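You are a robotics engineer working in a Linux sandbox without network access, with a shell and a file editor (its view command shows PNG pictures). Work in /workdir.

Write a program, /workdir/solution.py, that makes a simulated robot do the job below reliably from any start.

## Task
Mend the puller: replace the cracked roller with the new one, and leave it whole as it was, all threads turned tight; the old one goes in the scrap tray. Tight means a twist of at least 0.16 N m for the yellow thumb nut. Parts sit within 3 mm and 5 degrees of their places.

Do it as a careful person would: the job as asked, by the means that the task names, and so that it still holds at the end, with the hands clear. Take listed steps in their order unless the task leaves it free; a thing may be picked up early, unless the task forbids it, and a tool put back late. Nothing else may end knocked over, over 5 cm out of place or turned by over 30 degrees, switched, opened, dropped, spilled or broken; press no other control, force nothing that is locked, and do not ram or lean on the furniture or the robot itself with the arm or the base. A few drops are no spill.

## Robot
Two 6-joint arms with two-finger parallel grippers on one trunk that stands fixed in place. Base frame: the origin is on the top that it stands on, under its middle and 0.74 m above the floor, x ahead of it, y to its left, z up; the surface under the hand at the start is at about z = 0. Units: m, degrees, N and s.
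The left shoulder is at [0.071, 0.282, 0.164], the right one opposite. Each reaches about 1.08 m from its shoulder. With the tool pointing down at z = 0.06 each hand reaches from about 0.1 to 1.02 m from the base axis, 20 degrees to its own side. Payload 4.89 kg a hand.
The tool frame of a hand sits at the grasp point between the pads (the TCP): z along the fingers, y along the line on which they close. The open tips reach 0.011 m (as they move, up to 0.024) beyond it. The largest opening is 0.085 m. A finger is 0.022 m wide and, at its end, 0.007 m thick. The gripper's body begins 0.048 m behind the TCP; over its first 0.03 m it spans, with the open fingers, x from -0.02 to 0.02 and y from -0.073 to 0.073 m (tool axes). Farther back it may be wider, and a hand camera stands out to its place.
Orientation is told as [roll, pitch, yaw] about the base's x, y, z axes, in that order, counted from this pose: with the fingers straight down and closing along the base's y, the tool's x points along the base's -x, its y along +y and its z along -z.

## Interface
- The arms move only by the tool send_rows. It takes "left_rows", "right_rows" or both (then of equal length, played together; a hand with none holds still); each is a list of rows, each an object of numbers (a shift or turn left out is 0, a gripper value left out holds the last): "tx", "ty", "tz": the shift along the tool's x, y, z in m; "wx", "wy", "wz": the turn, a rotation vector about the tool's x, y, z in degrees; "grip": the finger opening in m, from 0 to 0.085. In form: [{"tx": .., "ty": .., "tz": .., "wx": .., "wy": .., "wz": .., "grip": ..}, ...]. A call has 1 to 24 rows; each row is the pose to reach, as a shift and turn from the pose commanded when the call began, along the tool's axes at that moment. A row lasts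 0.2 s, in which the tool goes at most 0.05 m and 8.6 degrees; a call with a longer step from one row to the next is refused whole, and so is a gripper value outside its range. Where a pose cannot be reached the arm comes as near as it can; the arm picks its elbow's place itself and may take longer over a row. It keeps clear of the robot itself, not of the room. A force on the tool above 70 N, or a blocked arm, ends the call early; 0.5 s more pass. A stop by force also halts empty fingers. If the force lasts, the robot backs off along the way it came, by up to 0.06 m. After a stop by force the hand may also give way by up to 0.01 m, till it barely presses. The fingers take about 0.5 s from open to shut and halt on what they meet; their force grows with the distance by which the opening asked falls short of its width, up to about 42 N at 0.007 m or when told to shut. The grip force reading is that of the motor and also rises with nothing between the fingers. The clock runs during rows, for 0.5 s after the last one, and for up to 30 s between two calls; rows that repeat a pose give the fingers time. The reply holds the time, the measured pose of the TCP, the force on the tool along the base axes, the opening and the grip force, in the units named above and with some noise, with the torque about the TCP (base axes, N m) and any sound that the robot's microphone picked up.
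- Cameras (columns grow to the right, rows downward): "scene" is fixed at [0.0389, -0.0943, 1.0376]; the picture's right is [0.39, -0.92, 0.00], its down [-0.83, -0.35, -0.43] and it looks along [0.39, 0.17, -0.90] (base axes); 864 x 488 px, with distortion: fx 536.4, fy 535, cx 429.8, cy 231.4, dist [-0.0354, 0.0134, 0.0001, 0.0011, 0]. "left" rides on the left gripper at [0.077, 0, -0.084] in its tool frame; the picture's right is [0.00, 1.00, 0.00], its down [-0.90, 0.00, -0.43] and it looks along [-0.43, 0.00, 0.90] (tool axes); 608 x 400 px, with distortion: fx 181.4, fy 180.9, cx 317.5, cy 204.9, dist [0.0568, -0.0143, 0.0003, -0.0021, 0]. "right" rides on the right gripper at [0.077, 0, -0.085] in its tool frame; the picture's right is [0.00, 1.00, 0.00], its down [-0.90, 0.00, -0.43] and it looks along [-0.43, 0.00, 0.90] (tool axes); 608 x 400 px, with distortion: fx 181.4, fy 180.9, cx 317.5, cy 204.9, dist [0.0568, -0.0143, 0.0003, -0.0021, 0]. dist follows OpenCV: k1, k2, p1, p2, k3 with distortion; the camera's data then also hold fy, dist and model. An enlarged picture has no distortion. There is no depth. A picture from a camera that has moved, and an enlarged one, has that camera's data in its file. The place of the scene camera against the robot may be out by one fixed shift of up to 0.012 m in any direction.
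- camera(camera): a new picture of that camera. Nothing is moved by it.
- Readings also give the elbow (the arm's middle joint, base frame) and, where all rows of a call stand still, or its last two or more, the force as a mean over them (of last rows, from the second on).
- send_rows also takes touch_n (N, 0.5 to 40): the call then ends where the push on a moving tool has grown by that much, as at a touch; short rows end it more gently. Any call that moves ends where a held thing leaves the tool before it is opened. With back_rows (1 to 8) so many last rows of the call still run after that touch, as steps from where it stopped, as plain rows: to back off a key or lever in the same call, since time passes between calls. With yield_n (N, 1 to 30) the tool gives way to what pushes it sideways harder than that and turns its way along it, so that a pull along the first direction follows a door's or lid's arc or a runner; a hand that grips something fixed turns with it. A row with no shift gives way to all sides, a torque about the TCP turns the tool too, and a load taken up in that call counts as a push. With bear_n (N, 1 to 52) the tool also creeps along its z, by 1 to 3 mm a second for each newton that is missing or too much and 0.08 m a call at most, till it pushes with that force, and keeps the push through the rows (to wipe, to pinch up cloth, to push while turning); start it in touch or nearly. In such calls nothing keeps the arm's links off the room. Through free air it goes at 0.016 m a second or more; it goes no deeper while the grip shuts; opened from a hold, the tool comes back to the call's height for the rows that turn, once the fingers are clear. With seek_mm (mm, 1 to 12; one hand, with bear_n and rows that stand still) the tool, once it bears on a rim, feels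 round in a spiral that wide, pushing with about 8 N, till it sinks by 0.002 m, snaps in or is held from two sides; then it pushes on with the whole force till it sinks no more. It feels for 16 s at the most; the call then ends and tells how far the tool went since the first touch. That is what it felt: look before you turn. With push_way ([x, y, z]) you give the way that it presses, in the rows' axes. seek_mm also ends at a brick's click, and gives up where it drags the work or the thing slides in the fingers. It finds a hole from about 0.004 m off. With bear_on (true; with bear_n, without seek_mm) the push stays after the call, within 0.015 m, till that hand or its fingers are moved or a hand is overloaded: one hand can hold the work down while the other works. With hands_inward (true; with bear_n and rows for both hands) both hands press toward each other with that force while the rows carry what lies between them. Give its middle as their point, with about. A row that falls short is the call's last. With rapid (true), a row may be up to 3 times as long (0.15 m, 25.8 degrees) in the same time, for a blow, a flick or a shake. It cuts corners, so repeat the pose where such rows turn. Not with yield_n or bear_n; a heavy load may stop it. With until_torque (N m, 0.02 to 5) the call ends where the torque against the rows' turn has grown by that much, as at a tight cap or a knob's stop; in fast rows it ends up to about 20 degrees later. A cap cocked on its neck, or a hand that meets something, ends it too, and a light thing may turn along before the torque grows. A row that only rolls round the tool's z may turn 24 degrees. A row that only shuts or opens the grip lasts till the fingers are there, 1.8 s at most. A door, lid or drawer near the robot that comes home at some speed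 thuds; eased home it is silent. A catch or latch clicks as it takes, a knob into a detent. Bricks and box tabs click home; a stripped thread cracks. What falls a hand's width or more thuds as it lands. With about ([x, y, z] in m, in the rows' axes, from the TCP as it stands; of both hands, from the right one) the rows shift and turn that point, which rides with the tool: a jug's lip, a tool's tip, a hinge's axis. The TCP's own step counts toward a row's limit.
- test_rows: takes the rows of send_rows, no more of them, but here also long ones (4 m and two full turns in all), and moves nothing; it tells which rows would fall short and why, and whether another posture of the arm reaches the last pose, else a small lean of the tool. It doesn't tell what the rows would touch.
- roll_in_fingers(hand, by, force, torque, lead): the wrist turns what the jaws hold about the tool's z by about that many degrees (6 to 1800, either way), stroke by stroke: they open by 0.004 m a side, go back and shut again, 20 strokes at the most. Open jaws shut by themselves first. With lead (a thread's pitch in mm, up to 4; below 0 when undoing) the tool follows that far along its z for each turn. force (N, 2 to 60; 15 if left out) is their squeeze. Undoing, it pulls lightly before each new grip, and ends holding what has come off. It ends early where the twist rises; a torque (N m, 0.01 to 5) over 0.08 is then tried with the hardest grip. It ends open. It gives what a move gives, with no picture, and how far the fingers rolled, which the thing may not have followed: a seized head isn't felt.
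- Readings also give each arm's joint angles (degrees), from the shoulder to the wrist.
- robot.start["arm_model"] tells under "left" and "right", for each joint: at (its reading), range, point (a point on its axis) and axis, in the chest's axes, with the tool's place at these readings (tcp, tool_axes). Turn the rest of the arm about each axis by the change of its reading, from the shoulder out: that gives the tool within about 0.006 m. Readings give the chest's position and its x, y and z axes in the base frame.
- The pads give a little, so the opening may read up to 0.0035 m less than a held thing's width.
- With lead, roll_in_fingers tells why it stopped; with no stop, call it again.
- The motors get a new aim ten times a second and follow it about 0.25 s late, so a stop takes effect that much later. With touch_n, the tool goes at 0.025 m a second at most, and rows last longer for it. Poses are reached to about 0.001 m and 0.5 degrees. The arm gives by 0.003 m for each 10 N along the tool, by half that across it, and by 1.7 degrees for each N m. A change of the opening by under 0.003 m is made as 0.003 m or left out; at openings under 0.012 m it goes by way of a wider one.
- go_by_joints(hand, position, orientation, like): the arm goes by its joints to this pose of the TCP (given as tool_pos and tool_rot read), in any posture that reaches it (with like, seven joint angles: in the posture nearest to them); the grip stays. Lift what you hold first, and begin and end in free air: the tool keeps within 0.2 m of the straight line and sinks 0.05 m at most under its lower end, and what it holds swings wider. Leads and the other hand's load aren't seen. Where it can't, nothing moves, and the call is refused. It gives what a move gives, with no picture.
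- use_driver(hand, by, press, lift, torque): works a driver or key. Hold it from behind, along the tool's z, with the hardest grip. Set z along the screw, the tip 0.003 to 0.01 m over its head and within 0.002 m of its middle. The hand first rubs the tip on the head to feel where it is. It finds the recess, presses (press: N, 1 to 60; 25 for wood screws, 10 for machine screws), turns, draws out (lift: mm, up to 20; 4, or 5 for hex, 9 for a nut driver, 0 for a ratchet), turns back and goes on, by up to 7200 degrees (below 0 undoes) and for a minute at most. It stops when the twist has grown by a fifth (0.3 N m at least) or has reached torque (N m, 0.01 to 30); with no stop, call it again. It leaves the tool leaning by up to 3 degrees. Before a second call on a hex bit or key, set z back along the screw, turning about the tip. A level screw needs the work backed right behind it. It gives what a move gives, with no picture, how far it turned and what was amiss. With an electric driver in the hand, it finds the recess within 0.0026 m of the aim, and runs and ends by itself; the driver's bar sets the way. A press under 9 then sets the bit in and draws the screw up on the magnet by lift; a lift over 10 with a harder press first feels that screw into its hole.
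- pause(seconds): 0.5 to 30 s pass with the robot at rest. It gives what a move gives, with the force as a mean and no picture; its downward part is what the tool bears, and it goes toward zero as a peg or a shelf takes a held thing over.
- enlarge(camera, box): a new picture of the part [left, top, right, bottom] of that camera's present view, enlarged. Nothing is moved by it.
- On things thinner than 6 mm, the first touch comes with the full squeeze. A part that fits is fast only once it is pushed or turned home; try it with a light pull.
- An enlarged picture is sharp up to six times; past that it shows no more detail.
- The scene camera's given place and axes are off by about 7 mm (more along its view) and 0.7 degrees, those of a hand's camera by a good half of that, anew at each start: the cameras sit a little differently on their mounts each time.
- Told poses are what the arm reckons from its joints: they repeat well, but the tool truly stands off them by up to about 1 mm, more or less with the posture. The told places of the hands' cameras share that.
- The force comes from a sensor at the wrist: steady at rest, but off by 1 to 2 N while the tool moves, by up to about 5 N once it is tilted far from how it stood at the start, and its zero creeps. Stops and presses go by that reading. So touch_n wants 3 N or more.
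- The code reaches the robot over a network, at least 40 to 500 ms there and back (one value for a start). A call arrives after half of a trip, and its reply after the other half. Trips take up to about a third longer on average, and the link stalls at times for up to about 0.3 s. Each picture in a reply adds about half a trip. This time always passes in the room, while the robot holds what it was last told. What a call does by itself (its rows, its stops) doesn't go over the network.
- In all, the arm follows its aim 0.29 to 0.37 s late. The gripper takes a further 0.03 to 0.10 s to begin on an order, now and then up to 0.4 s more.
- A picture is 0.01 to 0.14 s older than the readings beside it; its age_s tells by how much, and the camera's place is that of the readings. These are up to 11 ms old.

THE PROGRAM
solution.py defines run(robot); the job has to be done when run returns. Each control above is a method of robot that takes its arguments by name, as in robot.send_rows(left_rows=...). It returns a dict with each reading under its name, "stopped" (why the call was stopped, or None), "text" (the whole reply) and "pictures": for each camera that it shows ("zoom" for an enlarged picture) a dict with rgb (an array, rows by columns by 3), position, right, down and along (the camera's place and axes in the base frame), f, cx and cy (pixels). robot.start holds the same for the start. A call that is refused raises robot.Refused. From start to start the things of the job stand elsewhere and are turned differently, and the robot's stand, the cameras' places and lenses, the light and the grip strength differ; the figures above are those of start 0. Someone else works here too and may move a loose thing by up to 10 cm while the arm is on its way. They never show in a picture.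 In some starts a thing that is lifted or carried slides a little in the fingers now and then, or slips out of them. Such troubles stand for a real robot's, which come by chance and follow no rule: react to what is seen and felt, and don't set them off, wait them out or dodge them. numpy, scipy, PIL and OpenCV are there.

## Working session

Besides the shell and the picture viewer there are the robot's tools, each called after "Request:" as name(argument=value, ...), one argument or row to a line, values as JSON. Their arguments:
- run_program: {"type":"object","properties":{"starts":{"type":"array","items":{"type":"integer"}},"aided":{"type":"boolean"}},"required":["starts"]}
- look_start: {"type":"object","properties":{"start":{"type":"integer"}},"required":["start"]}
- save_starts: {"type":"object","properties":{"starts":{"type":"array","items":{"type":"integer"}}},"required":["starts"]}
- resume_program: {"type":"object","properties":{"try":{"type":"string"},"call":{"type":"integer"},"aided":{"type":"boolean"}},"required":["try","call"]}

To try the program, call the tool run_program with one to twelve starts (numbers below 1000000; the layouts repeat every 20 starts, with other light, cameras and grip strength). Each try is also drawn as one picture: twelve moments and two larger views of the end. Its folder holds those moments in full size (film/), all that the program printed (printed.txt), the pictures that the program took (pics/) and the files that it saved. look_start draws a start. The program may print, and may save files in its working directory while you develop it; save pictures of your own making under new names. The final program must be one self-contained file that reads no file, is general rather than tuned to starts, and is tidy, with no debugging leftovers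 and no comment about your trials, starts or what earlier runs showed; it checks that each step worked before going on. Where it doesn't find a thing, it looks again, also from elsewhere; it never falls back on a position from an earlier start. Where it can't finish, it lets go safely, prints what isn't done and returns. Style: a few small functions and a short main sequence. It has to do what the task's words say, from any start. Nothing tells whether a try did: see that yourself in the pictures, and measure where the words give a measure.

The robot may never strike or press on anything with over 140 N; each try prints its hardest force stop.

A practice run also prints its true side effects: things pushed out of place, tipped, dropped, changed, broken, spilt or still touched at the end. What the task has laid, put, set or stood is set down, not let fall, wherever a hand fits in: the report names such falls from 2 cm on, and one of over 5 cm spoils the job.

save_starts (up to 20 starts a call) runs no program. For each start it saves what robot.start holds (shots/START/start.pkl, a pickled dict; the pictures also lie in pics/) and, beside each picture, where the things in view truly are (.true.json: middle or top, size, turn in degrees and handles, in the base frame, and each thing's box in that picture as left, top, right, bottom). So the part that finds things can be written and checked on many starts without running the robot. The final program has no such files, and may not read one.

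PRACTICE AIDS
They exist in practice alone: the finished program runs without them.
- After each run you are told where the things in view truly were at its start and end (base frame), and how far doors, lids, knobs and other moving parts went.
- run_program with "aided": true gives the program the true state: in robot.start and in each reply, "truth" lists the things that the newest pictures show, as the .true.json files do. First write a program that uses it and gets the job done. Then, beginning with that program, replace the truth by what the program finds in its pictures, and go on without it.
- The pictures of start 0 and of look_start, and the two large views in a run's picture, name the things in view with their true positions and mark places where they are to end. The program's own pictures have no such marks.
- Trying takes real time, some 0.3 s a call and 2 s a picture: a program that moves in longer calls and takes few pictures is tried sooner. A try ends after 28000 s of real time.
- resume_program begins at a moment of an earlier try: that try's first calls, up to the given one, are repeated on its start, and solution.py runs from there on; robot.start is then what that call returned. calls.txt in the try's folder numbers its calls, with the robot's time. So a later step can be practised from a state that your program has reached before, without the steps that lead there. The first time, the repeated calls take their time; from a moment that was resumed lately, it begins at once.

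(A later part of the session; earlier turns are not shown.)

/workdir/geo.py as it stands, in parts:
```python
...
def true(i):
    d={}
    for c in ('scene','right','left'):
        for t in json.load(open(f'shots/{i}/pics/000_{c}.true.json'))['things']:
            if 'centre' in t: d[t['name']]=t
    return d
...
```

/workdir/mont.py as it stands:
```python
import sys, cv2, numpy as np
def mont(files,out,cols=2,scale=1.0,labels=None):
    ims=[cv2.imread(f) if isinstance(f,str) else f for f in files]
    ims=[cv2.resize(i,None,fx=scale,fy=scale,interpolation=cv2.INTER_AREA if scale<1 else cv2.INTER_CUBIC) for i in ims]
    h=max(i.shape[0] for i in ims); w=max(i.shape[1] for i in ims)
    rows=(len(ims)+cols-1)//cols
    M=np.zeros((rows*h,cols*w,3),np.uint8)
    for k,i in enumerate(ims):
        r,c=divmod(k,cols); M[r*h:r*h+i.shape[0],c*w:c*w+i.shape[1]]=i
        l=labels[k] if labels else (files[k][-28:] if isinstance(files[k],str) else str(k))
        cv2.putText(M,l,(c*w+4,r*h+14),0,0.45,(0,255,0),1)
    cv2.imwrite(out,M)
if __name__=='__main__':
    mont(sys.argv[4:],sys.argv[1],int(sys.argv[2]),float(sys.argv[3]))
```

View /workdir/start0/pics/000_scene.png

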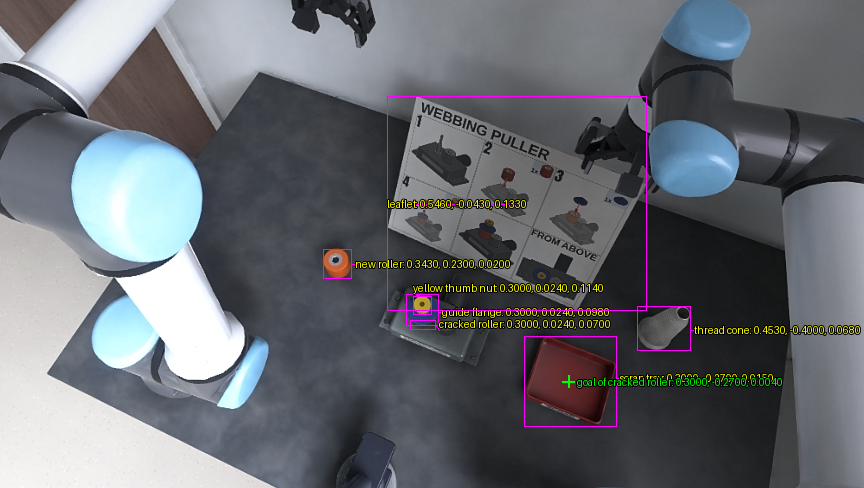

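```bash
cd /workdir; for r in 009 010 011; do echo == $r; cut -c1-330 runs/${r}_start0/printed.txt | head -70; done
```

```text
== 009
ins 0 0 30 t 309.7 pos [0.3002, 0.024, 0.1245] [0.2, 0.1, -60.4] F [0.0, -0.1, 1.4] T [0.02, -0.05, -0.02] op 0.0499 41.9 J [42.1, 2.7, 0.0, 121.7, 124.5, 90.2, -18.3] stop stopped in row 11 (left hand): the force on the tool changed by as much as was asked; the commanded pose now lies on the row's line, as far along as the tool
     new roller [0.3, 0.024, 0.104] 60.0 0
     guide flange [0.203, 0.239, 0.008] -90.0 0
     yellow thumb nut [0.2, 0.149, 0.008] -90.0 0
     cracked roller [0.3, -0.24, 0.024] -90.0 0
ins 0 0 12 t 315.2 pos [0.3001, 0.0241, 0.1241] [0.2, 0.1, -77.9] F [-0.5, 0.6, -0.2] T [-0.01, -0.05, -0.02] op 0.0499 40.8 J [42.1, 2.8, 0.0, 121.8, 124.6, 90.2, -35.8] stop stopped in row 11 (left hand): the force on the tool changed by as much as was asked; the commanded pose now lies on the row's line, as far along as the t
     new roller [0.3, 0.024, 0.103] 42.0 0
     guide flange [0.203, 0.239, 0.008] -90.0 0
     yellow thumb nut [0.2, 0.149, 0.008] -90.0 0
     cracked roller [0.3, -0.24, 0.024] -90.0 0
ins 0 0 6 t 320.7 pos [0.3004, 0.024, 0.1126] [-0.3, -0.2, -83.7] F [0.1, 0.3, -1.4] T [-0.04, 0.0, -0.03] op 0.0499 41.3 J [41.7, 3.8, 0.0, 122.8, 126.5, 89.6, -42.0] stop stopped in row 13 (left hand): the force on the tool changed by as much as was asked; the commanded pose now lies on the row's line, as far along as the tool
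     new roller [0.3, 0.024, 0.092] 36.0 0
     guide flange [0.203, 0.239, 0.008] -90.0 0
     yellow thumb nut [0.2, 0.149, 0.008] -90.0 0
     cracked roller [0.3, -0.24, 0.024] -90.0 0
ins 0.002 0 0 t 325.7 pos [0.3009, 0.0238, 0.1246] [0.3, 0.0, -90.0] F [-0.2, -0.3, -1.4] T [0.06, -0.03, -0.03] op 0.0499 41.6 J [42.0, 2.7, 0.0, 121.8, 124.8, 90.2, -48.0] stop stopped in row 11 (left hand): the force on the tool changed by as much as was asked; the commanded pose now lies on the row's line, as far along as th
     new roller [0.301, 0.024, 0.104] 30.0 0
     guide flange [0.203, 0.239, 0.008] -90.0 0
     yellow thumb nut [0.2, 0.149, 0.008] -90.0 0
     cracked roller [0.3, -0.24, 0.024] -90.0 0
ins 0 0.003 0 t 330.7 pos [0.3004, 0.026, 0.1264] [-0.1, -0.4, -90.0] F [0.3, -2.7, -1.5] T [-0.18, -0.05, -0.02] op 0.0499 41.3 J [41.5, 2.2, 0.0, 122.0, 124.4, 89.6, -48.5] stop stopped in row 11 (left hand): the force on the tool changed by as much as was asked; the commanded pose now lies on the row's line, as far along as t
     new roller [0.3, 0.026, 0.106] 30.0 1
     guide flange [0.203, 0.239, 0.008] -90.0 0
     yellow thumb nut [0.2, 0.149, 0.008] -90.0 0
     cracked roller [0.3, -0.24, 0.024] -90.0 0
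ins 0 0 0 t 336.8 pos [0.3002, 0.0244, 0.1008] [0.1, 0.4, -90.0] F [0.2, -0.6, -1.6] T [-0.08, -0.02, -0.04] op 0.0499 41.2 J [42.1, 5.1, 0.0, 123.4, 128.3, 90.4, -47.9] stop stopped in row 16 (left hand): the force on the tool changed by as much as was asked; the commanded pose now lies on the row's line, as far along as the to
     new roller [0.3, 0.024, 0.08] 30.0 0
     guide flange [0.203, 0.239, 0.008] -90.0 0
     yellow thumb nut [0.2, 0.149, 0.008] -90.0 0
     cracked roller [0.3, -0.24, 0.024] -90.0 0
     new roller [0.3, 0.024, 0.07] 30.0 0
     guide flange [0.203, 0.239, 0.008] -90.0 0
     yellow thumb nut [0.2, 0.149, 0.008] -90.0 0
     cracked roller [0.3, -0.24, 0.024] -90.0 0
-90 left hand would fall short: row 1 (row 1: the arm would meet the robot's body; short by 0.019 m and 0.0 degrees; no clear posture reaches the last pose from here; it does with the tool turned by [0.0, 15.0, 0.0] degrees about the base axes)
-60 left hand would fall short: row 1 (row 1: the arm would meet the robot's body; short by 0.019 m and 4.0 degrees; no clear posture reaches the last pose from here; it does with the tool turned by [-7.0, 13.0, 0.0] degrees about the base axes)
-30 left hand would fall short: row 1 (row 1: the arm would meet the robot's body; short by 0.018 m and 8.0 degrees; no clear posture reaches the last pose from here; it does with the tool turned by [-4.0, 15.0, 0.0] degrees about the base axes)
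0 left hand would fall short: row 1 (row 1: the arm would meet the robot's body; short by 0.018 m and 12.0 degrees; no clear posture reaches the last pose from here; it does with the tool turned by [0.0, 15.0, 0.0] degrees about the base axes)
30 left hand would fall short: row 1 (row 1: the arm would meet the robot's body; short by 0.018 m and 17.0 degrees; no clear posture reaches the last pose from here; it does with the tool turned by [-7.0, 13.0, 0.0] degrees about the base axes)
60 left hand would fall short: row 1 (row 1: the arm would meet the robot's body; short by 0.018 m and 21.0 degrees; no clear posture reaches the last pose from here; it does with the tool turned by [-8.0, -13.0, 0.0] degrees about the base axes)
90 left hand would fall short: row 1 (row 1: the arm would meet the robot's body; short by 0.018 m and 25.0 degrees; no clear posture reaches the last pose from here; it does with the tool turned by [0.0, -15.0, 0.0] degrees about the base axes)
120 left hand would fall short: row 1 (row 1: joint 6 at its end (1 is at the shoulder); short by 0.042 m and 49.0 degrees; no clear posture reaches the last pose from here; it does with the tool turned by [-4.0, -14.0, 0.0] degrees about the base axes)
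nut t 345.9 pos [0.2, 0.15, 0.0258] [0.0, 0.1, -90.0] F [0.1, 0.1, -0.6] T [-0.04, -0.01, 0.0] op 0.0299 42.4 J [36.5, -7.7, 0.0, 151.7, 143.9, 90.1, -53.5] stop None
     new roller [0.3, 0.024, 0.07] 30.0 0
     guide flange [0.203, 0.239, 0.008] -90.0 0
     yellow thumb nut [0.3, 0.024, 0.141] -90.0 0
     cracked roller [0.3, -0.24, 0.024] -90.0 0
== 010
ins 0 0 0 t t 312.1 pos [0.3002, 0.0236, 0.0907] [0.2, 0.2, -90.4] F [-0.5, 0.3, 1.1] T [0.02, 0.02, 0.0] op 0.0499 40.9 J [42.1, 6.1, 0.0, 124.3, 130.4, 90.3, -48.3] stop stopped in row 10 (left hand): the force on the tool changed by as much as was asked; the commanded pose now lies on the row's line, as far along as the tool 
[([0.3, 0.024, 0.07], 30.0, 0)]
out t 314.5 pos [0.3002, 0.0242, 0.1681] [0.3, 0.2, -90.4] F [-0.2, -0.2, -0.9] T [0.02, -0.05, -0.02] op 0.0499 41.0 J [42.1, -0.7, 0.0, 117.9, 117.2, 90.3, -48.3] stop None
ins 0.001 0.001 3 t t 320.1 pos [0.3003, 0.0242, 0.0907] [-0.2, 0.0, -87.0] F [-3.4, -1.3, 0.9] T [-0.06, -0.06, -0.03] op 0.0499 41.5 J [41.8, 6.1, 0.0, 124.3, 130.1, 89.9, -45.2] stop stopped in row 10 (left hand): the force on the tool changed by as much as was asked; the commanded pose now lies on the row's line, as far alon
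[([0.3, 0.024, 0.07], 33.0, 0)]
out t 322.5 pos [0.3014, 0.0254, 0.1685] [-0.2, 0.0, -87.0] F [-0.3, -0.2, -1.8] T [-0.01, -0.05, -0.02] op 0.0499 41.3 J [41.7, -0.8, 0.0, 117.8, 116.9, 89.9, -45.3] stop None
ins 0.001 0.001 3 y t 326.8 pos [0.3005, 0.0245, 0.1236] [0.0, -0.7, -87.1] F [-0.7, -0.7, -2.2] T [0.0, 0.04, -0.02] op 0.0499 41.2 J [41.6, 2.5, 0.0, 122.3, 125.2, 89.5, -45.5] stop stopped in row 4 (left hand): the force on the tool changed by as much as was asked; the commanded pose now lies on the row's line, as far along a
[([0.3, 0.024, 0.103], 33.0, 1)]
out t 328.6 pos [0.3004, 0.0249, 0.1688] [0.0, -0.6, -87.1] F [0.5, 0.0, -1.3] T [-0.02, 0.06, -0.04] op 0.0499 41.3 J [41.6, -1.2, 0.0, 118.3, 117.6, 89.6, -45.5] stop None
ins 0.001 0.001 3 b t 335.3 pos [0.3005, 0.0245, 0.1063] [-0.1, -0.2, -87.2] F [-2.2, -3.9, 1.6] T [-0.11, 0.04, -0.03] op 0.0499 41.2 J [41.8, 4.3, 0.0, 123.3, 127.7, 89.8, -45.5] stop None
[([0.3, 0.024, 0.086], 33.0, 1)]
out t 337.5 pos [0.3011, 0.0253, 0.1673] [0.0, 0.1, -87.2] F [-0.1, 0.2, -1.7] T [-0.06, -0.04, 0.0] op 0.0499 41.5 J [41.8, -0.7, 0.0, 118.0, 117.2, 90.1, -45.4] stop None
ins 0.001 0.001 3 by t 344.2 pos [0.3002, 0.0242, 0.0952] [-0.3, -0.4, -86.7] F [0.6, -0.3, -0.2] T [-0.06, 0.0, 0.01] op 0.0499 40.9 J [41.7, 5.4, 0.0, 124.2, 129.7, 89.5, -45.1] stop None
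[([0.3, 0.024, 0.075], 33.0, 1)]
out t 346.6 pos [0.2995, 0.0252, 0.1676] [-0.3, -0.4, -86.7] F [-0.6, 0.9, -1.7] T [-0.16, -0.1, -0.01] op 0.0499 41.7 J [41.6, -1.0, 0.0, 118.2, 117.3, 89.5, -45.1] stop None
bear t 351.7 pos [0.3005, 0.025, 0.1253] [-0.6, -0.5, -70.4] F [-3.5, -1.6, 4.1] T [-0.13, 0.16, -0.02] op 0.0499 41.7 J [41.4, 2.4, 0.0, 122.1, 124.6, 89.2, -29.0] stop None
ins 0.001 0.001 20 twist t 355.4 pos [0.3002, 0.0244, 0.1201] [0.0, 0.0, -97.5] F [-0.2, 0.7, -1.0] T [0.04, -0.06, 0.0] op 0.0499 41.5 J [41.9, 3.1, 0.0, 122.2, 125.3, 90.0, -55.6] stop stopped in row 16 (left hand): the torque grew by the amount asked; the commanded pose is now the measured one
[([0.3, 0.024, 0.099], 23.0, 0)]
out t 357.2 pos [0.2997, 0.0246, 0.1683] [0.0, 0.0, -97.4] F [-0.1, 0.2, -1.6] T [-0.03, -0.02, -0.02] op 0.0499 41.3 J [41.9, -0.9, 0.0, 118.0, 117.2, 90.0, -55.5] stop None
ins 0 0 0 by t 363.9 pos [0.3001, 0.0238, 0.0906] [0.1, 0.0, -90.0] F [0.5, 0.2, 6.8] T [-0.01, -0.04, 0.01] op 0.0499 41.0 J [42.0, 6.0, 0.0, 124.4, 130.5, 90.1, -48.0] stop None
[([0.3, 0.024, 0.07], 30.0, 0)]
     new roller [0.3, 0.024, 0.07] 30.0 0
     guide flange [0.203, 0.239, 0.008] -90.0 0
     yellow thumb nut [0.2, 0.149, 0.008] -90.0 0
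     cracked roller [0.3, -0.24, 0.024] -90.0 0
flange t 372.4 pos [0.2061, 0.2391, 0.0297] [0.0, 15.0, 0.3] F [-1.6, -0.1, 13.2] T [-0.17, -0.11, -0.08] op 0.026 42.2 J [11.9, -17.8, 0.0, 153.3, 120.9, 86.8, 11.7] stop None
     new roller [0.3, 0.024, 0.07] 30.0 0
     guide flange [0.302, 0.025, 0.133] -90.0 0
     yellow thumb nut [0.2, 0.149, 0.008] -90.0 0
     cracked roller [0.3, -0.24, 0.024] -90.0 0
flange on t 377.3 pos [0.3032, 0.0247, 0.1489] [-0.2, 15.3, 0.2] F [-3.7, -1.4, -1.3] T [-0.07, -0.05, -0.03] op 0.026 41.7 J [36.5, 5.0, 0.0, 112.9, 105.7, 80.8, 35.8] stop stopped in row 4 (left hand): the force on the tool changed by as much as was asked; the commanded pose now lies on the row's line, as far along as the tool
     new roller [0.3, 0.024, 0.07] 30.0 0
     guide flange [0.301, 0.024, 0.098] -89.0 0
     yellow thumb nut [0.2, 0.149, 0.008] -90.0 0
     cracked roller [0.3, -0.24, 0.024] -90.0 0
nut t 383.9 pos [0.2013, 0.1495, 0.0264] [-0.1, 0.0, 0.2] F [0.2, 0.3, -0.3] T [-0.06, 0.0, -0.02] op 0.0299 42.0 J [36.3, -7.7, 0.0, 151.6, 144.0, 89.9, 36.5] stop None
nut on t 389.0 pos [0.3015, 0.0243, 0.14] [-0.1, 0.0, 0.2] F [-0.4, 0.3, 0.4] T [-0.05, -0.09, -0.02] op 0.0299 41.9 J [41.8, 1.4, 0.0, 120.4, 121.9, 90.0, 42.0] stop stopped in row 9 (left hand): the force on the tool changed by as much as was asked; the commanded pose now lies on the row's line, as far along as the tool got
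     new roller [0.3, 0.024, 0.07] 30.0 0
     guide flange [0.301, 0.024, 0.098] -89.0 0
     yellow thumb nut [0.3, 0.024, 0.122] -90.0 0
     cracked roller [0.3, -0.24, 0.024] -90.0 0
== 011
bear t 390.5 pos [0.3014, 0.0241, 0.14] [-0.1, 0.0, 0.2] F [-0.6, 0.9, 2.9] T [-0.04, -0.04, -0.01] op 0.0299 41.9 J [41.8, 1.4, 0.0, 120.4, 121.9, 89.9, 42.0] stop None
roll t 443.4 pos [0.3, 0.0242, 0.1371] [0.1, -0.8, 179.6] F [-0.3, 0.7, 0.0] T [-0.12, -0.04, -0.03] op 0.0447 0.1 J [41.6, 1.7, 0.0, 120.4, 121.6, 89.4, -138.8] stop None
     ['fingers rolled: 900.0', 'strokes: 6']
30.614474773406982
     new roller [0.3, 0.024, 0.07] 30.0 0
     guide flange [0.301, 0.024, 0.098] -89.0 0
     yellow thumb nut [0.3, 0.024, 0.119] 90.0 0
     cracked roller [0.3, -0.24, 0.024] -90.0 0
roll t 506.2 pos [0.3002, 0.0238, 0.1346] [-0.7, -0.5, -179.8] F [-0.4, 0.1, 0.0] T [0.0, -0.05, -0.01] op 0.0447 0.0 J [42.0, 2.3, 0.0, 120.2, 121.6, 90.2, -137.7] stop None
     ['fingers rolled: 900.0', 'strokes: 6']
33.15485906600952
     new roller [0.3, 0.024, 0.07] 30.0 0
     guide flange [0.301, 0.024, 0.098] -89.0 0
     yellow thumb nut [0.3, 0.024, 0.116] -90.0 0
     cracked roller [0.3, -0.24, 0.024] -90.0 0
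roll t 542.7 pos [0.3004, 0.0241, 0.1327] [-0.7, 0.3, -129.7] F [-0.5, 0.0, -0.4] T [0.01, -0.08, -0.03] op 0.0447 0.1 J [42.0, 2.3, 0.0, 120.5, 122.1, 90.2, -87.7] stop the twist at the wrist rose to the torque asked for
     ['fingers rolled: 317.0', 'strokes: 4']
18.781866312026978
     new roller [0.3, 0.024, 0.07] 30.0 0
     guide flange [0.301, 0.024, 0.098] -89.0 0
     yellow thumb nut [0.3, 0.024, 0.114] -96.0 0
     cracked roller [0.3, -0.24, 0.024] -90.0 0
```

```bash
cd /workdir; for r in 016; do echo == $r; cut -c1-330 runs/${r}_start0/printed.txt | head -70; done; cat runs/011_start0/calls.txt | cut -c1-200 | tail -70
```

```text
== 016
nut on t 223.1 pos [0.3003, 0.0242, 0.1387] [0.0, -0.1, 40.3] F [0.0, -0.1, 0.8] T [0.05, -0.04, 0.0] op 0.0299 41.9 J [42.0, 1.5, 0.0, 120.6, 122.1, 90.1, 82.2] stop stopped in row 11 (left hand): the force on the tool changed by as much as was asked; the commanded pose now lies on the row's line, as far along as the tool got
on [0.3003 0.0242 0.1387] [ 0.  -0.1 40.3] 0.0 0.9 [(0.098, -90.0), (0.122, -140.0)]
roll t 289.6 pos [0.2997, 0.0242, 0.1357] [0.4, -1.1, 170.2] F [-0.3, -0.3, 0.2] T [0.02, -0.05, -0.02] op 0.0445 0.0 J [41.5, 1.8, 0.0, 120.5, 121.6, 89.1, -148.3] stop None
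     ['fingers rolled: 1130.0', 'strokes: 7']
rolled [0.2996 0.0242 0.1358] [  0.4  -1.1 170.2] -0.02 0.1 [(0.098, -90.0), (0.118, 170.0)]
roll t 354.4 pos [0.3003, 0.0238, 0.1321] [-0.8, -0.9, 170.1] F [-0.3, 0.3, -0.1] T [-0.05, -0.05, -0.01] op 0.0445 0.2 J [42.1, 2.6, 0.0, 120.2, 121.6, 90.2, -147.8] stop None
     ['fingers rolled: 900.0', 'strokes: 6']
rolled [0.3003 0.0238 0.1321] [ -0.8  -0.9 170.1] -0.01 -0.3 [(0.098, -90.0), (0.115, -11.0)]
roll t 379.8 pos [0.3001, 0.0237, 0.1316] [-0.3, 1.1, -86.7] F [-0.5, 0.4, -0.6] T [-0.09, -0.08, -0.01] op 0.0447 0.1 J [42.3, 2.7, 0.0, 120.3, 122.0, 90.6, -44.4] stop the twist at the wrist rose to the torque asked for
     ['fingers rolled: 112.0', 'strokes: 3']
rolled [0.3001 0.0237 0.1315] [ -0.3   1.1 -86.7] -0.01 -0.6 [(0.098, -90.0), (0.114, -133.0)]
shut [0.3001 0.0237 0.1318] [ -0.3   1.1 -86.7] -0.01 -0.2 [(0.098, -90.0), (0.114, -133.0)]
1 [0.3001 0.0239 0.1318] [ -0.2   0.4 -86.1] -0.23 -0.8 [(0.098, -90.0), (0.114, -132.0)]
2 [0.3001 0.0239 0.1317] [ -0.2   0.1 -84.8] -0.23 0.3 [(0.098, -90.0), (0.114, -131.0)]
3 [0.3001 0.0239 0.1317] [ -0.3   0.1 -84.1] -0.21 -0.7 [(0.098, -90.0), (0.114, -131.0)]
4 [0.3001 0.0239 0.1317] [ -0.3   0.1 -82.9] -0.21 0.0 [(0.098, -90.0), (0.114, -129.0)]
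6 [0.3001 0.024  0.1317] [ -0.2   0.1 -81.2] -0.16 0.0 [(0.098, -90.0), (0.114, -128.0)]
10 [0.3001 0.024  0.1317] [ -0.2   0.1 -76.8] -0.18 -0.2 [(0.098, -90.0), (0.114, -123.0)]
20 [0.3001 0.024  0.1318] [ -0.2   0.1 -66.8] -0.06 0.1 [(0.098, -90.0), (0.114, -113.0)]
30 [0.3001 0.024  0.1318] [ -0.1   0.1 -56.8] -0.03 0.1 [(0.098, -90.0), (0.114, -103.0)]
20 [0.3001 0.024  0.1317] [ -0.2   0.2 -66.8] -0.04 -0.3 [(0.098, -90.0), (0.114, -113.0)]
10 [0.3001 0.024  0.1317] [ -0.3   0.2 -76.3] 0.02 0.0 [(0.098, -90.0), (0.114, -122.0)]
5 [0.3001 0.024  0.1317] [ -0.3   0.2 -81.4] 0.07 -0.5 [(0.098, -90.0), (0.114, -127.0)]
0 [0.3002 0.024  0.1317] [ -0.4   0.1 -86.3] 0.09 0.0 [(0.098, -90.0), (0.114, -131.0)]
-3 [0.3002 0.0239 0.1317] [ -0.4   0.1 -89.4] 0.18 -0.6 [(0.098, -90.0), (0.114, -134.0)]
-6 [0.3001 0.0239 0.1316] [ -0.4   0.2 -92.3] 0.18 0.6 [(0.098, -90.0), (0.114, -137.0)]
-9 [0.3002 0.0239 0.1316] [ -0.5   0.1 -95.2] 0.2 -0.3 [(0.098, -90.0), (0.114, -140.0)]
120 304.6 s send_rows
121 305.5 s send_rows
122 306.3 s send_rows
123 307.2 s send_rows
124 309.4 s send_rows
125 312.1 s send_rows
126 312.2 s camera
127 314.5 s send_rows
128 315.3 s send_rows
129 317.5 s send_rows
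130 320.1 s send_rows
131 320.2 s camera
132 322.5 s send_rows
133 323.4 s send_rows
134 325.6 s send_rows
135 326.8 s send_rows
136 326.9 s camera
137 328.6 s send_rows
138 329.4 s send_rows
139 331.6 s send_rows
140 335.3 s send_rows
141 335.4 s camera
142 337.5 s send_rows
143 338.4 s send_rows
144 340.6 s send_rows
145 344.2 s send_rows
146 344.3 s camera
147 346.6 s send_rows
148 347.9 s send_rows
149 350.1 s send_rows
150 351.7 s send_rows
151 355.4 s send_rows
152 355.5 s camera
153 357.2 s send_rows
154 358.1 s send_rows
155 360.2 s send_rows
156 363.9 s send_rows
157 364.0 s camera
158 365.5 s send_rows
159 366.6 s send_rows
160 366.7 s camera
161 366.8 s enlarge
162 369.9 s send_rows
163 371.2 s send_rows
164 372.4 s send_rows
165 373.9 s send_rows
166 375.8 s send_rows
167 375.8 s camera
168 376.0 s enlarge
169 377.3 s send_rows
170 378.4 s send_rows
171 379.3 s send_rows
172 379.4 s camera
173 379.5 s enlarge
174 381.0 s send_rows
175 382.2 s send_rows
176 383.9 s send_rows
177 385.2 s send_rows
178 386.6 s send_rows
179 389.0 s send_rows
180 390.5 s send_rows
181 443.4 s roll_in_fingers
182 443.5 s camera
183 443.7 s enlarge
184 506.2 s roll_in_fingers
185 506.3 s camera
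186 506.4 s enlarge
187 542.7 s roll_in_fingers
188 542.8 s camera
189 542.9 s enlarge
```

```bash
cd /workdir; for r in 012 013 014 015; do echo == $r; cut -c1-260 runs/${r}_start0/printed.txt | head -60; done; ls runs/011_start0 runs/011_start0/pics
```

```text
== 012
zero t 545.5 pos [0.3004, 0.024, 0.1327] [-0.3, -0.1, -90.2] F [-0.3, 0.5, 0.4] T [-0.06, -0.04, -0.02] op 0.0447 0.0 J [41.8, 2.0, 0.0, 121.0, 122.8, 89.7, -48.5] stop None
shut t 548.2 pos [0.3004, 0.0239, 0.1329] [-0.4, 0.1, -90.2] F [0.6, 0.7, 0.3] T [-0.12, 0.24, -0.01] op 0.0296 41.9 J [41.8, 2.1, 0.0, 120.9, 122.6, 89.8, -48.4] stop None
-88 [] [ -0.4   0.1 -88.4] [-0.07 -0.06 -0.03] [-0.1  0.6 -0.2] [([0.3, 0.024, 0.114], -94.0)] []
-85 [] [ -0.4   0.1 -85.3] [-0.07 -0.01 -0.04] [0.  0.6 0. ] [([0.3, 0.024, 0.114], -91.0)] []
-82 [] [ -0.4   0.1 -82.2] [-0.04 -0.04 -0.03] [-0.1  0.5 -0.5] [([0.3, 0.024, 0.114], -88.0)] []
-79 [] [ -0.4   0.1 -79.4] [ 0.   -0.09 -0.04] [-0.4  0.1 -0.1] [([0.3, 0.024, 0.114], -85.0)] []
-76 [] [ -0.4   0.1 -76.3] [-0.04 -0.07 -0.03] [-0.3  0.4 -0.1] [([0.3, 0.024, 0.114], -82.0)] []
-73 [] [ -0.4   0.1 -73.3] [-0.11 -0.09 -0.04] [-0.5  0.8 -0.1] [([0.3, 0.024, 0.114], -79.0)] []
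-70 [] [ -0.4   0.1 -70.1] [-0.07 -0.11 -0.04] [-0.5  0.5  0.4] [([0.3, 0.024, 0.114], -76.0)] []
-75 [] [ -0.4   0.1 -75.2] [-0.11 -0.01  0.  ] [0.1 0.7 0.2] [([0.3, 0.024, 0.114], -81.0)] []
-78 [] [ -0.4   0.1 -78.1] [-0.03 -0.01  0.  ] [0.  0.2 0.2] [([0.3, 0.024, 0.114], -84.0)] []
-81 [] [ -0.4   0.1 -81.2] [-0.06 -0.08  0.  ] [-0.4  0.4 -0.1] [([0.3, 0.024, 0.114], -87.0)] []
-84 [] [ -0.4   0.1 -84. ] [-0.01 -0.09 -0.01] [-0.6  0.2 -0.3] [([0.3, 0.024, 0.114], -90.0)] []
-87 [] [ -0.4   0.1 -87.2] [-0.07 -0.05 -0.01] [-0.4  0.6  0. ] [([0.3, 0.024, 0.114], -93.0)] []
-90 [] [ -0.4   0.1 -90.1] [-0.06 -0.11 -0.01] [-0.8  0.5  0.6] [([0.3, 0.024, 0.114], -96.0)] []
-93 [] [ -0.4   0.1 -92.9] [-0.02 -0.05 -0.01] [-0.3  0.3  0.1] [([0.3, 0.024, 0.114], -99.0)] []
-96 [] [ -0.4   0.1 -95. ] [-0.05 -0.04  0.55] [-0.4  0.5 -0.1] [([0.3, 0.024, 0.114], -100.0)] []
-99 [] [ -0.2   0.1 -98.4] [-0.13 -0.2   0.46] [-1.3  0.3 -0.5] [([0.3, 0.024, 0.114], -100.0)] []
-102 [] [  -0.3    0.1 -101.5] [0.03 0.1  0.38] [ 0.3 -0.2 -0.2] [([0.3, 0.024, 0.114], -100.0)] []
-105 [] [  -0.2    0.  -104.7] [-0.07 -0.08  0.24] [-0.6  0.5 -0.2] [([0.3, 0.024, 0.114], -100.0)] []
-108 [] [  -0.2    0.  -107.7] [-0.07 -0.04  0.24] [-0.5  0.5  0.4] [([0.3, 0.024, 0.114], -100.0)] []
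-111 [] [  -0.3    0.  -110.9] [0.03 0.   0.05] [ 0.1 -0.2 -0.2] [([0.3, 0.024, 0.114], -99.0)] []
-114 [] [  -0.2    0.  -113.5] [-0.03 -0.02  0.31] [-0.2  0.5  0.2] [([0.3, 0.024, 0.114], -100.0)] []
-117 [] [  -0.1    0.  -116.5] [-0.08 -0.14  0.51] [-0.8  0.5  0.1] [([0.3, 0.024, 0.114], -100.0)] []
-120 [] [   0.1    0.  -118.8] [-0.11 -0.23  0.69] [-1.6  1.  -0.7] [([0.3, 0.024, 0.114], -100.0)] []
-123 [] [   0.2   -0.1 -122. ] [-0.03 -0.09  0.65] [-0.6  0.  -0.7] [([0.3, 0.024, 0.114], -100.0)] []
-130 [] [   0.    -0.1 -129.5] [0.   0.07 0.45] [ 0.8  0.4 -0.4] [([0.3, 0.024, 0.114], -100.0)] []
-140 [] [  -0.2   -0.1 -140. ] [-0.06  0.02  0.07] [0.  0.2 0.6] [([0.3, 0.024, 0.114], -99.0)] []
-150 [] [  -0.3   -0.1 -148.9] [ 0.09 -0.01  0.62] [ 0.  -0.7 -0.9] [([0.3, 0.024, 0.114], -100.0)] []
-160 [] [   0.1   -0.1 -159.4] [-0.08 -0.07  0.41] [-0.3  0.  -0.3] [([0.3, 0.024, 0.114], -100.0)] []
-170 [] [   0.2   -0.1 -170. ] [-0.07 -0.02  0.08] [ 0.2  0.3 -0.8] [([0.3, 0.024, 0.114], -99.0)] []
-180 [] [   0.1   -0.2 -178.9] [ 0.01 -0.03  0.67] [-0.2  0.  -3.8] [([0.3, 0.024, 0.114], -100.0)] []
-190 [] [  0.1  -0.3 170.4] [ 0.   -0.15  0.32] [-0.7 -0.2 -4.8] [([0.3, 0.024, 0.114], -100.0)] []
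== 013
0 [  0.1  -0.3 -90. ] [-0.2   0.   -0.01] [-0.1  0.4  1.1] [([0.3, 0.024, 0.114], -90.0)]
-89.5 [  0.    0.  -89.7] [-0.14 -0.07 -0.13] [-0.1  0.6  0.4] [([0.3, 0.024, 0.114], -90.0)]
-89 [  0.    0.1 -89.5] [-0.08 -0.01 -0.22] [0.  0.8 0.3] [([0.3, 0.024, 0.114], -90.0)]
-88.5 [  0.    0.1 -88.9] [-0.05  0.09 -0.24] [0.8 0.7 0.5] [([0.3, 0.024, 0.114], -90.0)]
-88 [  0.    0.  -88.2] [-0.09 -0.01 -0.2 ] [0.1 0.8 0.4] [([0.3, 0.024, 0.114], -89.0)]
-87 [  0.    0.  -87.5] [-0.11 -0.04 -0.2 ] [0.  0.9 0.6] [([0.3, 0.024, 0.114], -89.0)]
-86 [  0.    0.  -86.4] [-0.06  0.01 -0.2 ] [0.2 0.6 0.2] [([0.3, 0.024, 0.114], -88.0)]
-84 [  0.    0.  -84.4] [-0.13  0.01 -0.21] [0.2 1.  0. ] [([0.3, 0.024, 0.114], -86.0)]
-80 [  0.    0.  -80.3] [-0.05 -0.02 -0.18] [0.  0.7 0.4] [([0.3, 0.024, 0.114], -82.0)]
-75 [  0.    0.  -75.3] [-0.09  0.01 -0.16] [0.5 0.7 0.5] [([0.3, 0.024, 0.114], -77.0)]
-80 [  0.    0.  -79.8] [-0.05  0.02  0.15] [0.1 0.3 0.5] [([0.3, 0.024, 0.114], -82.0)]
-85 [  0.1   0.  -84.3] [-0.01  0.    0.31] [-0.4 -0.2 -0.1] [([0.3, 0.024, 0.114], -86.0)]
-88 [  0.    0.  -87.6] [-0.07 -0.05  0.19] [-0.7  0.5  0.1] [([0.3, 0.024, 0.114], -89.0)]
-89 [  0.    0.  -88.3] [-0.08 -0.02  0.24] [-0.5  0.5  0.2] [([0.3, 0.024, 0.114], -90.0)]
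-90 [  0.    0.  -89.3] [-0.05 -0.04  0.32] [-0.7  0.2  0. ] [([0.3, 0.024, 0.114], -90.0)]
-91 [  0.    0.  -90.1] [-0.03 -0.04  0.54] [-0.6 -0.1  0. ] [([0.3, 0.024, 0.114], -90.0)]
-92 [  0.   0. -91.] [0.01 0.03 0.51] [-0.2 -0.4  0.8] [([0.3, 0.024, 0.114], -90.0)]
-93 [  0.1   0.  -92. ] [-0.12  0.04  0.48] [0.  0.3 0.8] [([0.3, 0.024, 0.114], -90.0)]
-94 [  0.    0.3 -93.4] [-0.05 -0.03  0.45] [-0.4  0.4  0.2] [([0.3, 0.024, 0.114], -90.0)]
-95 [  0.1   0.3 -94.3] [-0.05  0.01  0.43] [-0.5 -0.1  0.1] [([0.3, 0.024, 0.114], -90.0)]
-96 [  0.2   0.3 -95.2] [-0.08  0.04  0.36] [-0.2  0.4  0.5] [([0.3, 0.024, 0.114], -90.0)]
-98 [  0.1   0.3 -97.3] [-0.06  0.1   0.34] [0.  0.6 0.7] [([0.3, 0.024, 0.114], -90.0)]
-100 [  0.1   0.3 -99.4] [-0.05  0.    0.27] [-0.4  0.2  0.2] [([0.3, 0.024, 0.114], -90.0)]
-102 [   0.     0.3 -101.7] [-0.13  0.01  0.23] [-0.4  0.8  1. ] [([0.3, 0.024, 0.114], -90.0)]
-101 [  -0.1    0.3 -101.6] [-0.1   0.02 -0.19] [0.3 0.7 0.9] [([0.3, 0.024, 0.114], -90.0)]
-100 [  -0.1    0.3 -100.6] [-0.08 -0.04 -0.29] [0.  0.6 0. ] [([0.3, 0.024, 0.114], -89.0)]
-99 [ -0.1   0.3 -99.6] [-0.04 -0.06 -0.31] [-0.1  0.3  0.1] [([0.3, 0.024, 0.114], -88.0)]
-98 [ -0.1   0.3 -98.6] [-0.06 -0.06 -0.32] [-0.2  0.5  0.3] [([0.3, 0.024, 0.114], -87.0)]
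-96 [ -0.1   0.3 -96.5] [-0.06 -0.02 -0.26] [0.1 0.4 0. ] [([0.3, 0.024, 0.114], -85.0)]
== 014
shut [0.3004 0.024  0.1329] [ -0.4  -0.1 -90.1] -0.02 0.4 [(0.098, -89.0), (0.114, -96.0)]
tighten t 548.5 pos [0.3004, 0.024, 0.1329] [-0.4, -0.1, -94.0] F [0.4, 0.1, 0.2] T [0.02, 0.04, -0.03] op 0.0296 41.8 J [41.8, 2.0, 0.0, 120.9, 122.7, 89.7, -52.2] stop stopped in row 7 (left hand): the torque grew by the amount asked; the commanded pose is n
t [0.3004 0.024  0.1329] [ -0.4  -0.1 -93.9] -0.04 0.0 [(0.098, -89.0), (0.114, -99.0)]
1 [0.3003 0.0239 0.1329] [ -0.3   0.2 -93.3] -0.27 -0.1 [(0.098, -89.0), (0.114, -99.0)]
2 [0.3003 0.0239 0.1328] [ -0.1   0.  -91.7] -0.03 -0.2 [(0.098, -89.0), (0.114, -98.0)]
3 [0.3003 0.0239 0.1328] [ -0.1   0.  -90.8] -0.07 -0.1 [(0.098, -89.0), (0.114, -97.0)]
4 [0.3003 0.0239 0.1328] [ -0.1   0.  -89.8] -0.04 -0.3 [(0.098, -89.0), (0.114, -96.0)]
6 [0.3003 0.0239 0.1328] [ -0.1   0.  -87.8] -0.04 -0.6 [(0.098, -89.0), (0.114, -94.0)]
10 [0.3003 0.0239 0.1328] [ -0.1   0.  -84. ] -0.03 0.0 [(0.098, -89.0), (0.114, -90.0)]
20 [0.3003 0.0239 0.1329] [ -0.1   0.  -73.8] -0.02 -0.3 [(0.098, -89.0), (0.114, -80.0)]
tighten t 569.3 pos [0.3003, 0.0239, 0.1328] [-0.1, 0.0, -93.2] F [0.4, 0.2, -0.3] T [-0.01, 0.05, -0.01] op 0.0296 41.4 J [41.9, 2.0, 0.0, 121.0, 122.9, 89.9, -51.3] stop stopped in row 22 (left hand): the torque grew by the amount asked; the commanded pose i
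t [0.3003 0.0239 0.1328] [ -0.1   0.  -93.1] -0.03 0.3 [(0.098, -89.0), (0.114, -99.0)]
open [0.3003 0.0239 0.1328] [ -0.1   0.  -93.1] -0.02 0.0 [(0.098, -89.0), (0.114, -99.0)]
shut [0.3003 0.0238 0.133 ] [ -0.1   0.  -93.1] -0.01 0.4 [(0.098, -89.0), (0.114, -99.0)]
1 [0.3003 0.0238 0.133 ] [ -0.2   0.  -92.1] -0.03 -0.1 [(0.098, -89.0), (0.114, -98.0)]
2 [0.3003 0.0238 0.133 ] [ -0.2   0.  -91.2] -0.03 0.2 [(0.098, -89.0), (0.114, -98.0)]
3 [0.3003 0.0238 0.133 ] [ -0.2   0.  -90.2] -0.04 0.3 [(0.098, -89.0), (0.114, -97.0)]
4 [0.3003 0.0238 0.133 ] [ -0.2   0.  -89.2] -0.05 -0.1 [(0.098, -89.0), (0.114, -96.0)]
6 [0.3003 0.0238 0.133 ] [ -0.2   0.  -87.3] -0.03 -0.1 [(0.098, -89.0), (0.114, -94.0)]
10 [0.3003 0.0238 0.133 ] [ -0.1   0.  -82.9] -0.02 -0.4 [(0.098, -89.0), (0.114, -89.0)]
== 015
roll t 81.7 pos [0.3005, 0.0237, 0.1311] [0.5, 0.4, -31.3] F [0.0, 0.6, -0.1] T [-0.1, 0.01, 0.0] op 0.0445 0.0 J [42.2, 2.4, 0.0, 120.8, 122.8, 90.4, 10.8] stop the twist at the wrist rose to the torque asked for
     ['fingers rolled: 355.0', 'strokes: 4']
open [0.3006 0.0237 0.1311] [  0.5   0.4 -31.3] 0.0 0.1 [(0.098, -90.0), (0.114, -85.0)]
shut [0.3005 0.0237 0.1313] [  0.5   0.4 -31.3] 0.03 0.7 [(0.098, -90.0), (0.114, -85.0)]
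1 [0.3005 0.0238 0.1313] [  0.4   0.1 -30.7] -0.21 0.3 [(0.098, -90.0), (0.114, -84.0)]
2 [0.3005 0.0238 0.1312] [  0.3   0.  -29.7] -0.25 0.5 [(0.098, -90.0), (0.114, -83.0)]
3 [0.3005 0.0238 0.1312] [  0.3   0.1 -29. ] -0.28 0.9 [(0.098, -90.0), (0.114, -83.0)]
4 [0.3005 0.0238 0.1312] [  0.3   0.  -27.8] -0.25 0.7 [(0.098, -90.0), (0.114, -82.0)]
6 [0.3005 0.0238 0.1312] [  0.3   0.  -25.9] -0.23 0.0 [(0.098, -90.0), (0.114, -80.0)]
10 [0.3005 0.0239 0.1312] [  0.2  -0.1 -21.6] -0.12 1.2 [(0.098, -90.0), (0.114, -76.0)]
20 [0.3005 0.024  0.1312] [  0.1  -0.2 -11.5] -0.05 0.1 [(0.098, -90.0), (0.114, -65.0)]
30 [0.3005 0.024  0.1313] [ 0.1 -0.1 -1.4] -0.01 0.1 [(0.098, -90.0), (0.114, -55.0)]
40 [0.3005 0.0241 0.1313] [ 0.1 -0.2  8.8] -0.03 0.4 [(0.098, -90.0), (0.114, -45.0)]
50 [0.3005 0.0241 0.1313] [ 0.1 -0.2 18.5] -0.02 0.0 [(0.098, -90.0), (0.115, -35.0)]
60 [0.3005 0.0242 0.1314] [ 0.1 -0.2 28.6] -0.01 0.2 [(0.098, -90.0), (0.115, -25.0)]
70 [0.3005 0.0242 0.1314] [ 0.1 -0.2 38.6] -0.03 -0.4 [(0.098, -90.0), (0.115, -15.0)]
60 [0.3005 0.0242 0.1314] [ 0.1 -0.1 28.6] -0.01 0.1 [(0.098, -90.0), (0.115, -25.0)]
50 [0.3005 0.0241 0.1313] [ 0.1  0.  18.7] -0.05 0.4 [(0.098, -90.0), (0.115, -35.0)]
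40 [0.3005 0.0241 0.1313] [0.1 0.1 8.6] -0.03 -0.2 [(0.098, -90.0), (0.114, -45.0)]
30 [0.3005 0.024  0.1312] [ 0.1  0.1 -1.4] -0.02 -0.1 [(0.098, -90.0), (0.114, -55.0)]
20 [0.3005 0.0239 0.1312] [  0.1   0.1 -11.3] 0.0 0.5 [(0.098, -90.0), (0.114, -64.0)]
10 [0.3005 0.0239 0.1312] [  0.1   0.  -21. ] 0.09 0.5 [(0.098, -90.0), (0.114, -74.0)]
5 [0.3005 0.0239 0.1312] [  0.1   0.  -26.2] 0.14 0.2 [(0.098, -90.0), (0.114, -79.0)]
0 [0.3005 0.0238 0.1312] [  0.2   0.  -31. ] 0.17 0.0 [(0.098, -90.0), (0.114, -83.0)]
runs/011_start0:
calls.txt
film
film.png
pics
printed.txt
solution.py

runs/011_start0/pics:
210_left.json
210_left.png
211_zoom.json
211_zoom.png
214_left.json
214_left.png
215_zoom.json
215_zoom.png
218_left.json
218_left.png
219_zoom.json
219_zoom.png
```

```bash
cd /workdir; python3 - <<'E'
from geo import *
from mont import mont
ids=[i for i in range(20) if i!=6]
for i in ids:
    t=true(i); s=np.array(t['yellow thumb nut']['centre'])
    o=[f"{i:2d} shaft {s[:2]}"]
    for n in ('new roller','leaflet'):
        if n in t: o.append(f"{n} {np.array(t[n]['centre'][:2])} rel {np.array(t[n]['centre'][:2])-s[:2]} yaw {t[n]['yaw']}")
    if 'new roller' in t: o.append('dL %.3f'%np.hypot(*(np.array(t['new roller']['centre'][:2])-[0.06,0.42])))
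    o.append('trayR %.3f'%np.hypot(s[0]-0.06,s[1]-0.294+0.42))
    print(*o)
mont([f'shots/{i}/pics/000_scene.png' for i in ids[:10]],'v/a.png',3,0.7,labels=[str(i) for i in ids[:10]])
mont([f'shots/{i}/pics/000_scene.png' for i in ids[10:]],'v/b.png',3,0.7,labels=[str(i) for i in ids[10:]])
E
cat shots/0/pics/000_scene.true.json | head -c 2500
```

```text
 0 shaft [0.3   0.024] new roller [0.343 0.23 ] rel [0.043 0.206] yaw 41.0 leaflet [ 0.546 -0.043] rel [ 0.246 -0.067] yaw -93.0 dL 0.341 trayR 0.283
 1 shaft [0.25  0.074] new roller [0.373 0.108] rel [0.123 0.034] yaw 21.0 leaflet [ 0.54  -0.061] rel [ 0.29  -0.135] yaw -89.0 dL 0.442 trayR 0.276
 2 shaft [0.3   0.024] new roller [0.18  0.127] rel [-0.12   0.103] yaw 170.0 leaflet [0.546 0.105] rel [0.246 0.081] yaw -80.0 dL 0.317 trayR 0.283
 3 shaft [ 0.25  -0.026] new roller [0.215 0.143] rel [-0.035  0.169] yaw -180.0 leaflet [0.571 0.042] rel [0.321 0.068] yaw -91.0 dL 0.317 trayR 0.215
 4 shaft [0.3   0.074] new roller [0.244 0.246] rel [-0.056  0.172] yaw 52.0 leaflet [ 0.564 -0.008] rel [ 0.264 -0.082] yaw -106.0 dL 0.253 trayR 0.312
 5 shaft [0.25  0.074] new roller [0.138 0.084] rel [-0.112  0.01 ] yaw -60.0 leaflet [0.504 0.08 ] rel [0.254 0.006] yaw -94.0 dL 0.345 trayR 0.276
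 7 shaft [0.25  0.074] new roller [0.333 0.173] rel [0.083 0.099] yaw -170.0 leaflet [0.494 0.081] rel [0.244 0.007] yaw -85.0 dL 0.368 trayR 0.276
 8 shaft [0.3   0.124] new roller [0.387 0.253] rel [0.087 0.129] yaw 10.0 leaflet [0.547 0.197] rel [0.247 0.073] yaw -94.0 dL 0.367 trayR 0.347
 9 shaft [0.3   0.074] new roller [0.18  0.023] rel [-0.12  -0.051] yaw 49.0 leaflet [0.516 0.104] rel [0.216 0.03 ] yaw -95.0 dL 0.415 trayR 0.312
10 shaft [0.3   0.074] new roller [0.213 0.344] rel [-0.087  0.27 ] yaw 154.0 leaflet [ 0.545 -0.027] rel [ 0.245 -0.101] yaw -77.0 dL 0.171 trayR 0.312
11 shaft [ 0.2   -0.026] new roller [0.05 0.21] rel [-0.15   0.236] yaw -44.0 leaflet [ 0.496 -0.183] rel [ 0.296 -0.157] yaw -90.0 dL 0.210 trayR 0.172
12 shaft [0.25  0.124] new roller [0.356 0.154] rel [0.106 0.03 ] yaw 98.0 leaflet [0.55  0.163] rel [0.3   0.039] yaw -94.0 dL 0.398 trayR 0.314
13 shaft [0.3   0.124] new roller [0.214 0.107] rel [-0.086 -0.017] yaw 37.0 leaflet [0.551 0.053] rel [ 0.251 -0.071] yaw -85.0 dL 0.349 trayR 0.347
14 shaft [0.2   0.024] new roller [0.307 0.069] rel [0.107 0.045] yaw 44.0 leaflet [0.503 0.061] rel [0.303 0.037] yaw -86.0 dL 0.429 trayR 0.205
15 shaft [0.3   0.074] new roller [0.334 0.259] rel [0.034 0.185] yaw -11.0 leaflet [0.547 0.006] rel [ 0.247 -0.068] yaw -106.0 dL 0.318 trayR 0.312
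16 shaft [0.3   0.024] new roller [0.226 0.198] rel [-0.074  0.174] yaw -98.0 leaflet [0.532 0.093] rel [0.232 0.069] yaw -91.0 dL 0.277 trayR 0.283
17 shaft [0.2   0.024] new roller [0.104 0.051] rel [-0.096  0.027] yaw -65.0 leaflet [ 0.462 -0.118] rel [ 0.262 -0.142] yaw -100.0 dL 0.372 trayR 0.205
18 shaft [0.15  0.124] new roller [0.163 0.274] rel [0.013 0.15 ] yaw 131.0 leaflet [ 0.415 -0.008] rel [ 0.265 -0.132] yaw -93.0 dL 0.179 trayR 0.266
19 shaft [ 0.3   -0.026] new roller [0.248 0.218] rel [-0.052  0.244] yaw 109.0 leaflet [ 0.531 -0.039] rel [ 0.231 -0.013] yaw -96.0 dL 0.276 trayR 0.260
{"time_s": 0.0, "things": [{"name": "new roller", "centre": [0.343, 0.23, 0.02], "size": [0.05, 0.05, 0.04], "yaw": 41.0, "tilt": 0, "foot_top_z": [0.0, 0.04], "box": [323, 249, 351, 278]}, {"name": "guide flange", "centre": [0.3, 0.024, 0.098], "size": [0.058, 0.058, 0.016], "yaw": -90.0, "tilt": 0, "foot_top_z": [0.09, 0.106], "box": [406, 294, 438, 325]}, {"name": "yellow thumb nut", "centre": [0.3, 0.024, 0.114], "size": [0.03, 0.03, 0.016], "yaw": -90.0, "tilt": 0, "foot_top_z": [0.106, 0.122], "box": [413, 296, 431, 314]}, {"name": "cracked roller", "centre": [0.3, 0.024, 0.07], "size": [0.05, 0.05, 0.04], "yaw": -90.0, "tilt": 0, "foot_top_z": [0.05, 0.09], "box": [410, 320, 435, 329]}, {"name": "scrap tray", "top": [0.3, -0.27, 0.004], "size": [0.11, 0.11], "yaw": 90.0}, {"name": "leaflet", "centre": [0.546, -0.043, 0.133], "size": [0.42, 0.193, 0.265], "yaw": -93.0, "tilt": 0, "foot_top_z": [0.0, 0.265], "box": [387, 96, 646, 310]}, {"name": "thread cone", "centre": [0.453, -0.4, 0.068], "size": [0.066, 0.066, 0.135], "yaw": 3.0, "tilt": 0, "foot_top_z": [0.0, 0.135], "box": [637, 306, 690, 350]}, {"name": "scrap tray", "centre": [0.3, -0.27, 0.015], "size": [0.14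, 0.12, 0.03], "yaw": -90.0, "tilt": 0, "foot_top_z": [0.0, 0.03], "box": [524, 336, 616, 426]}]}
```

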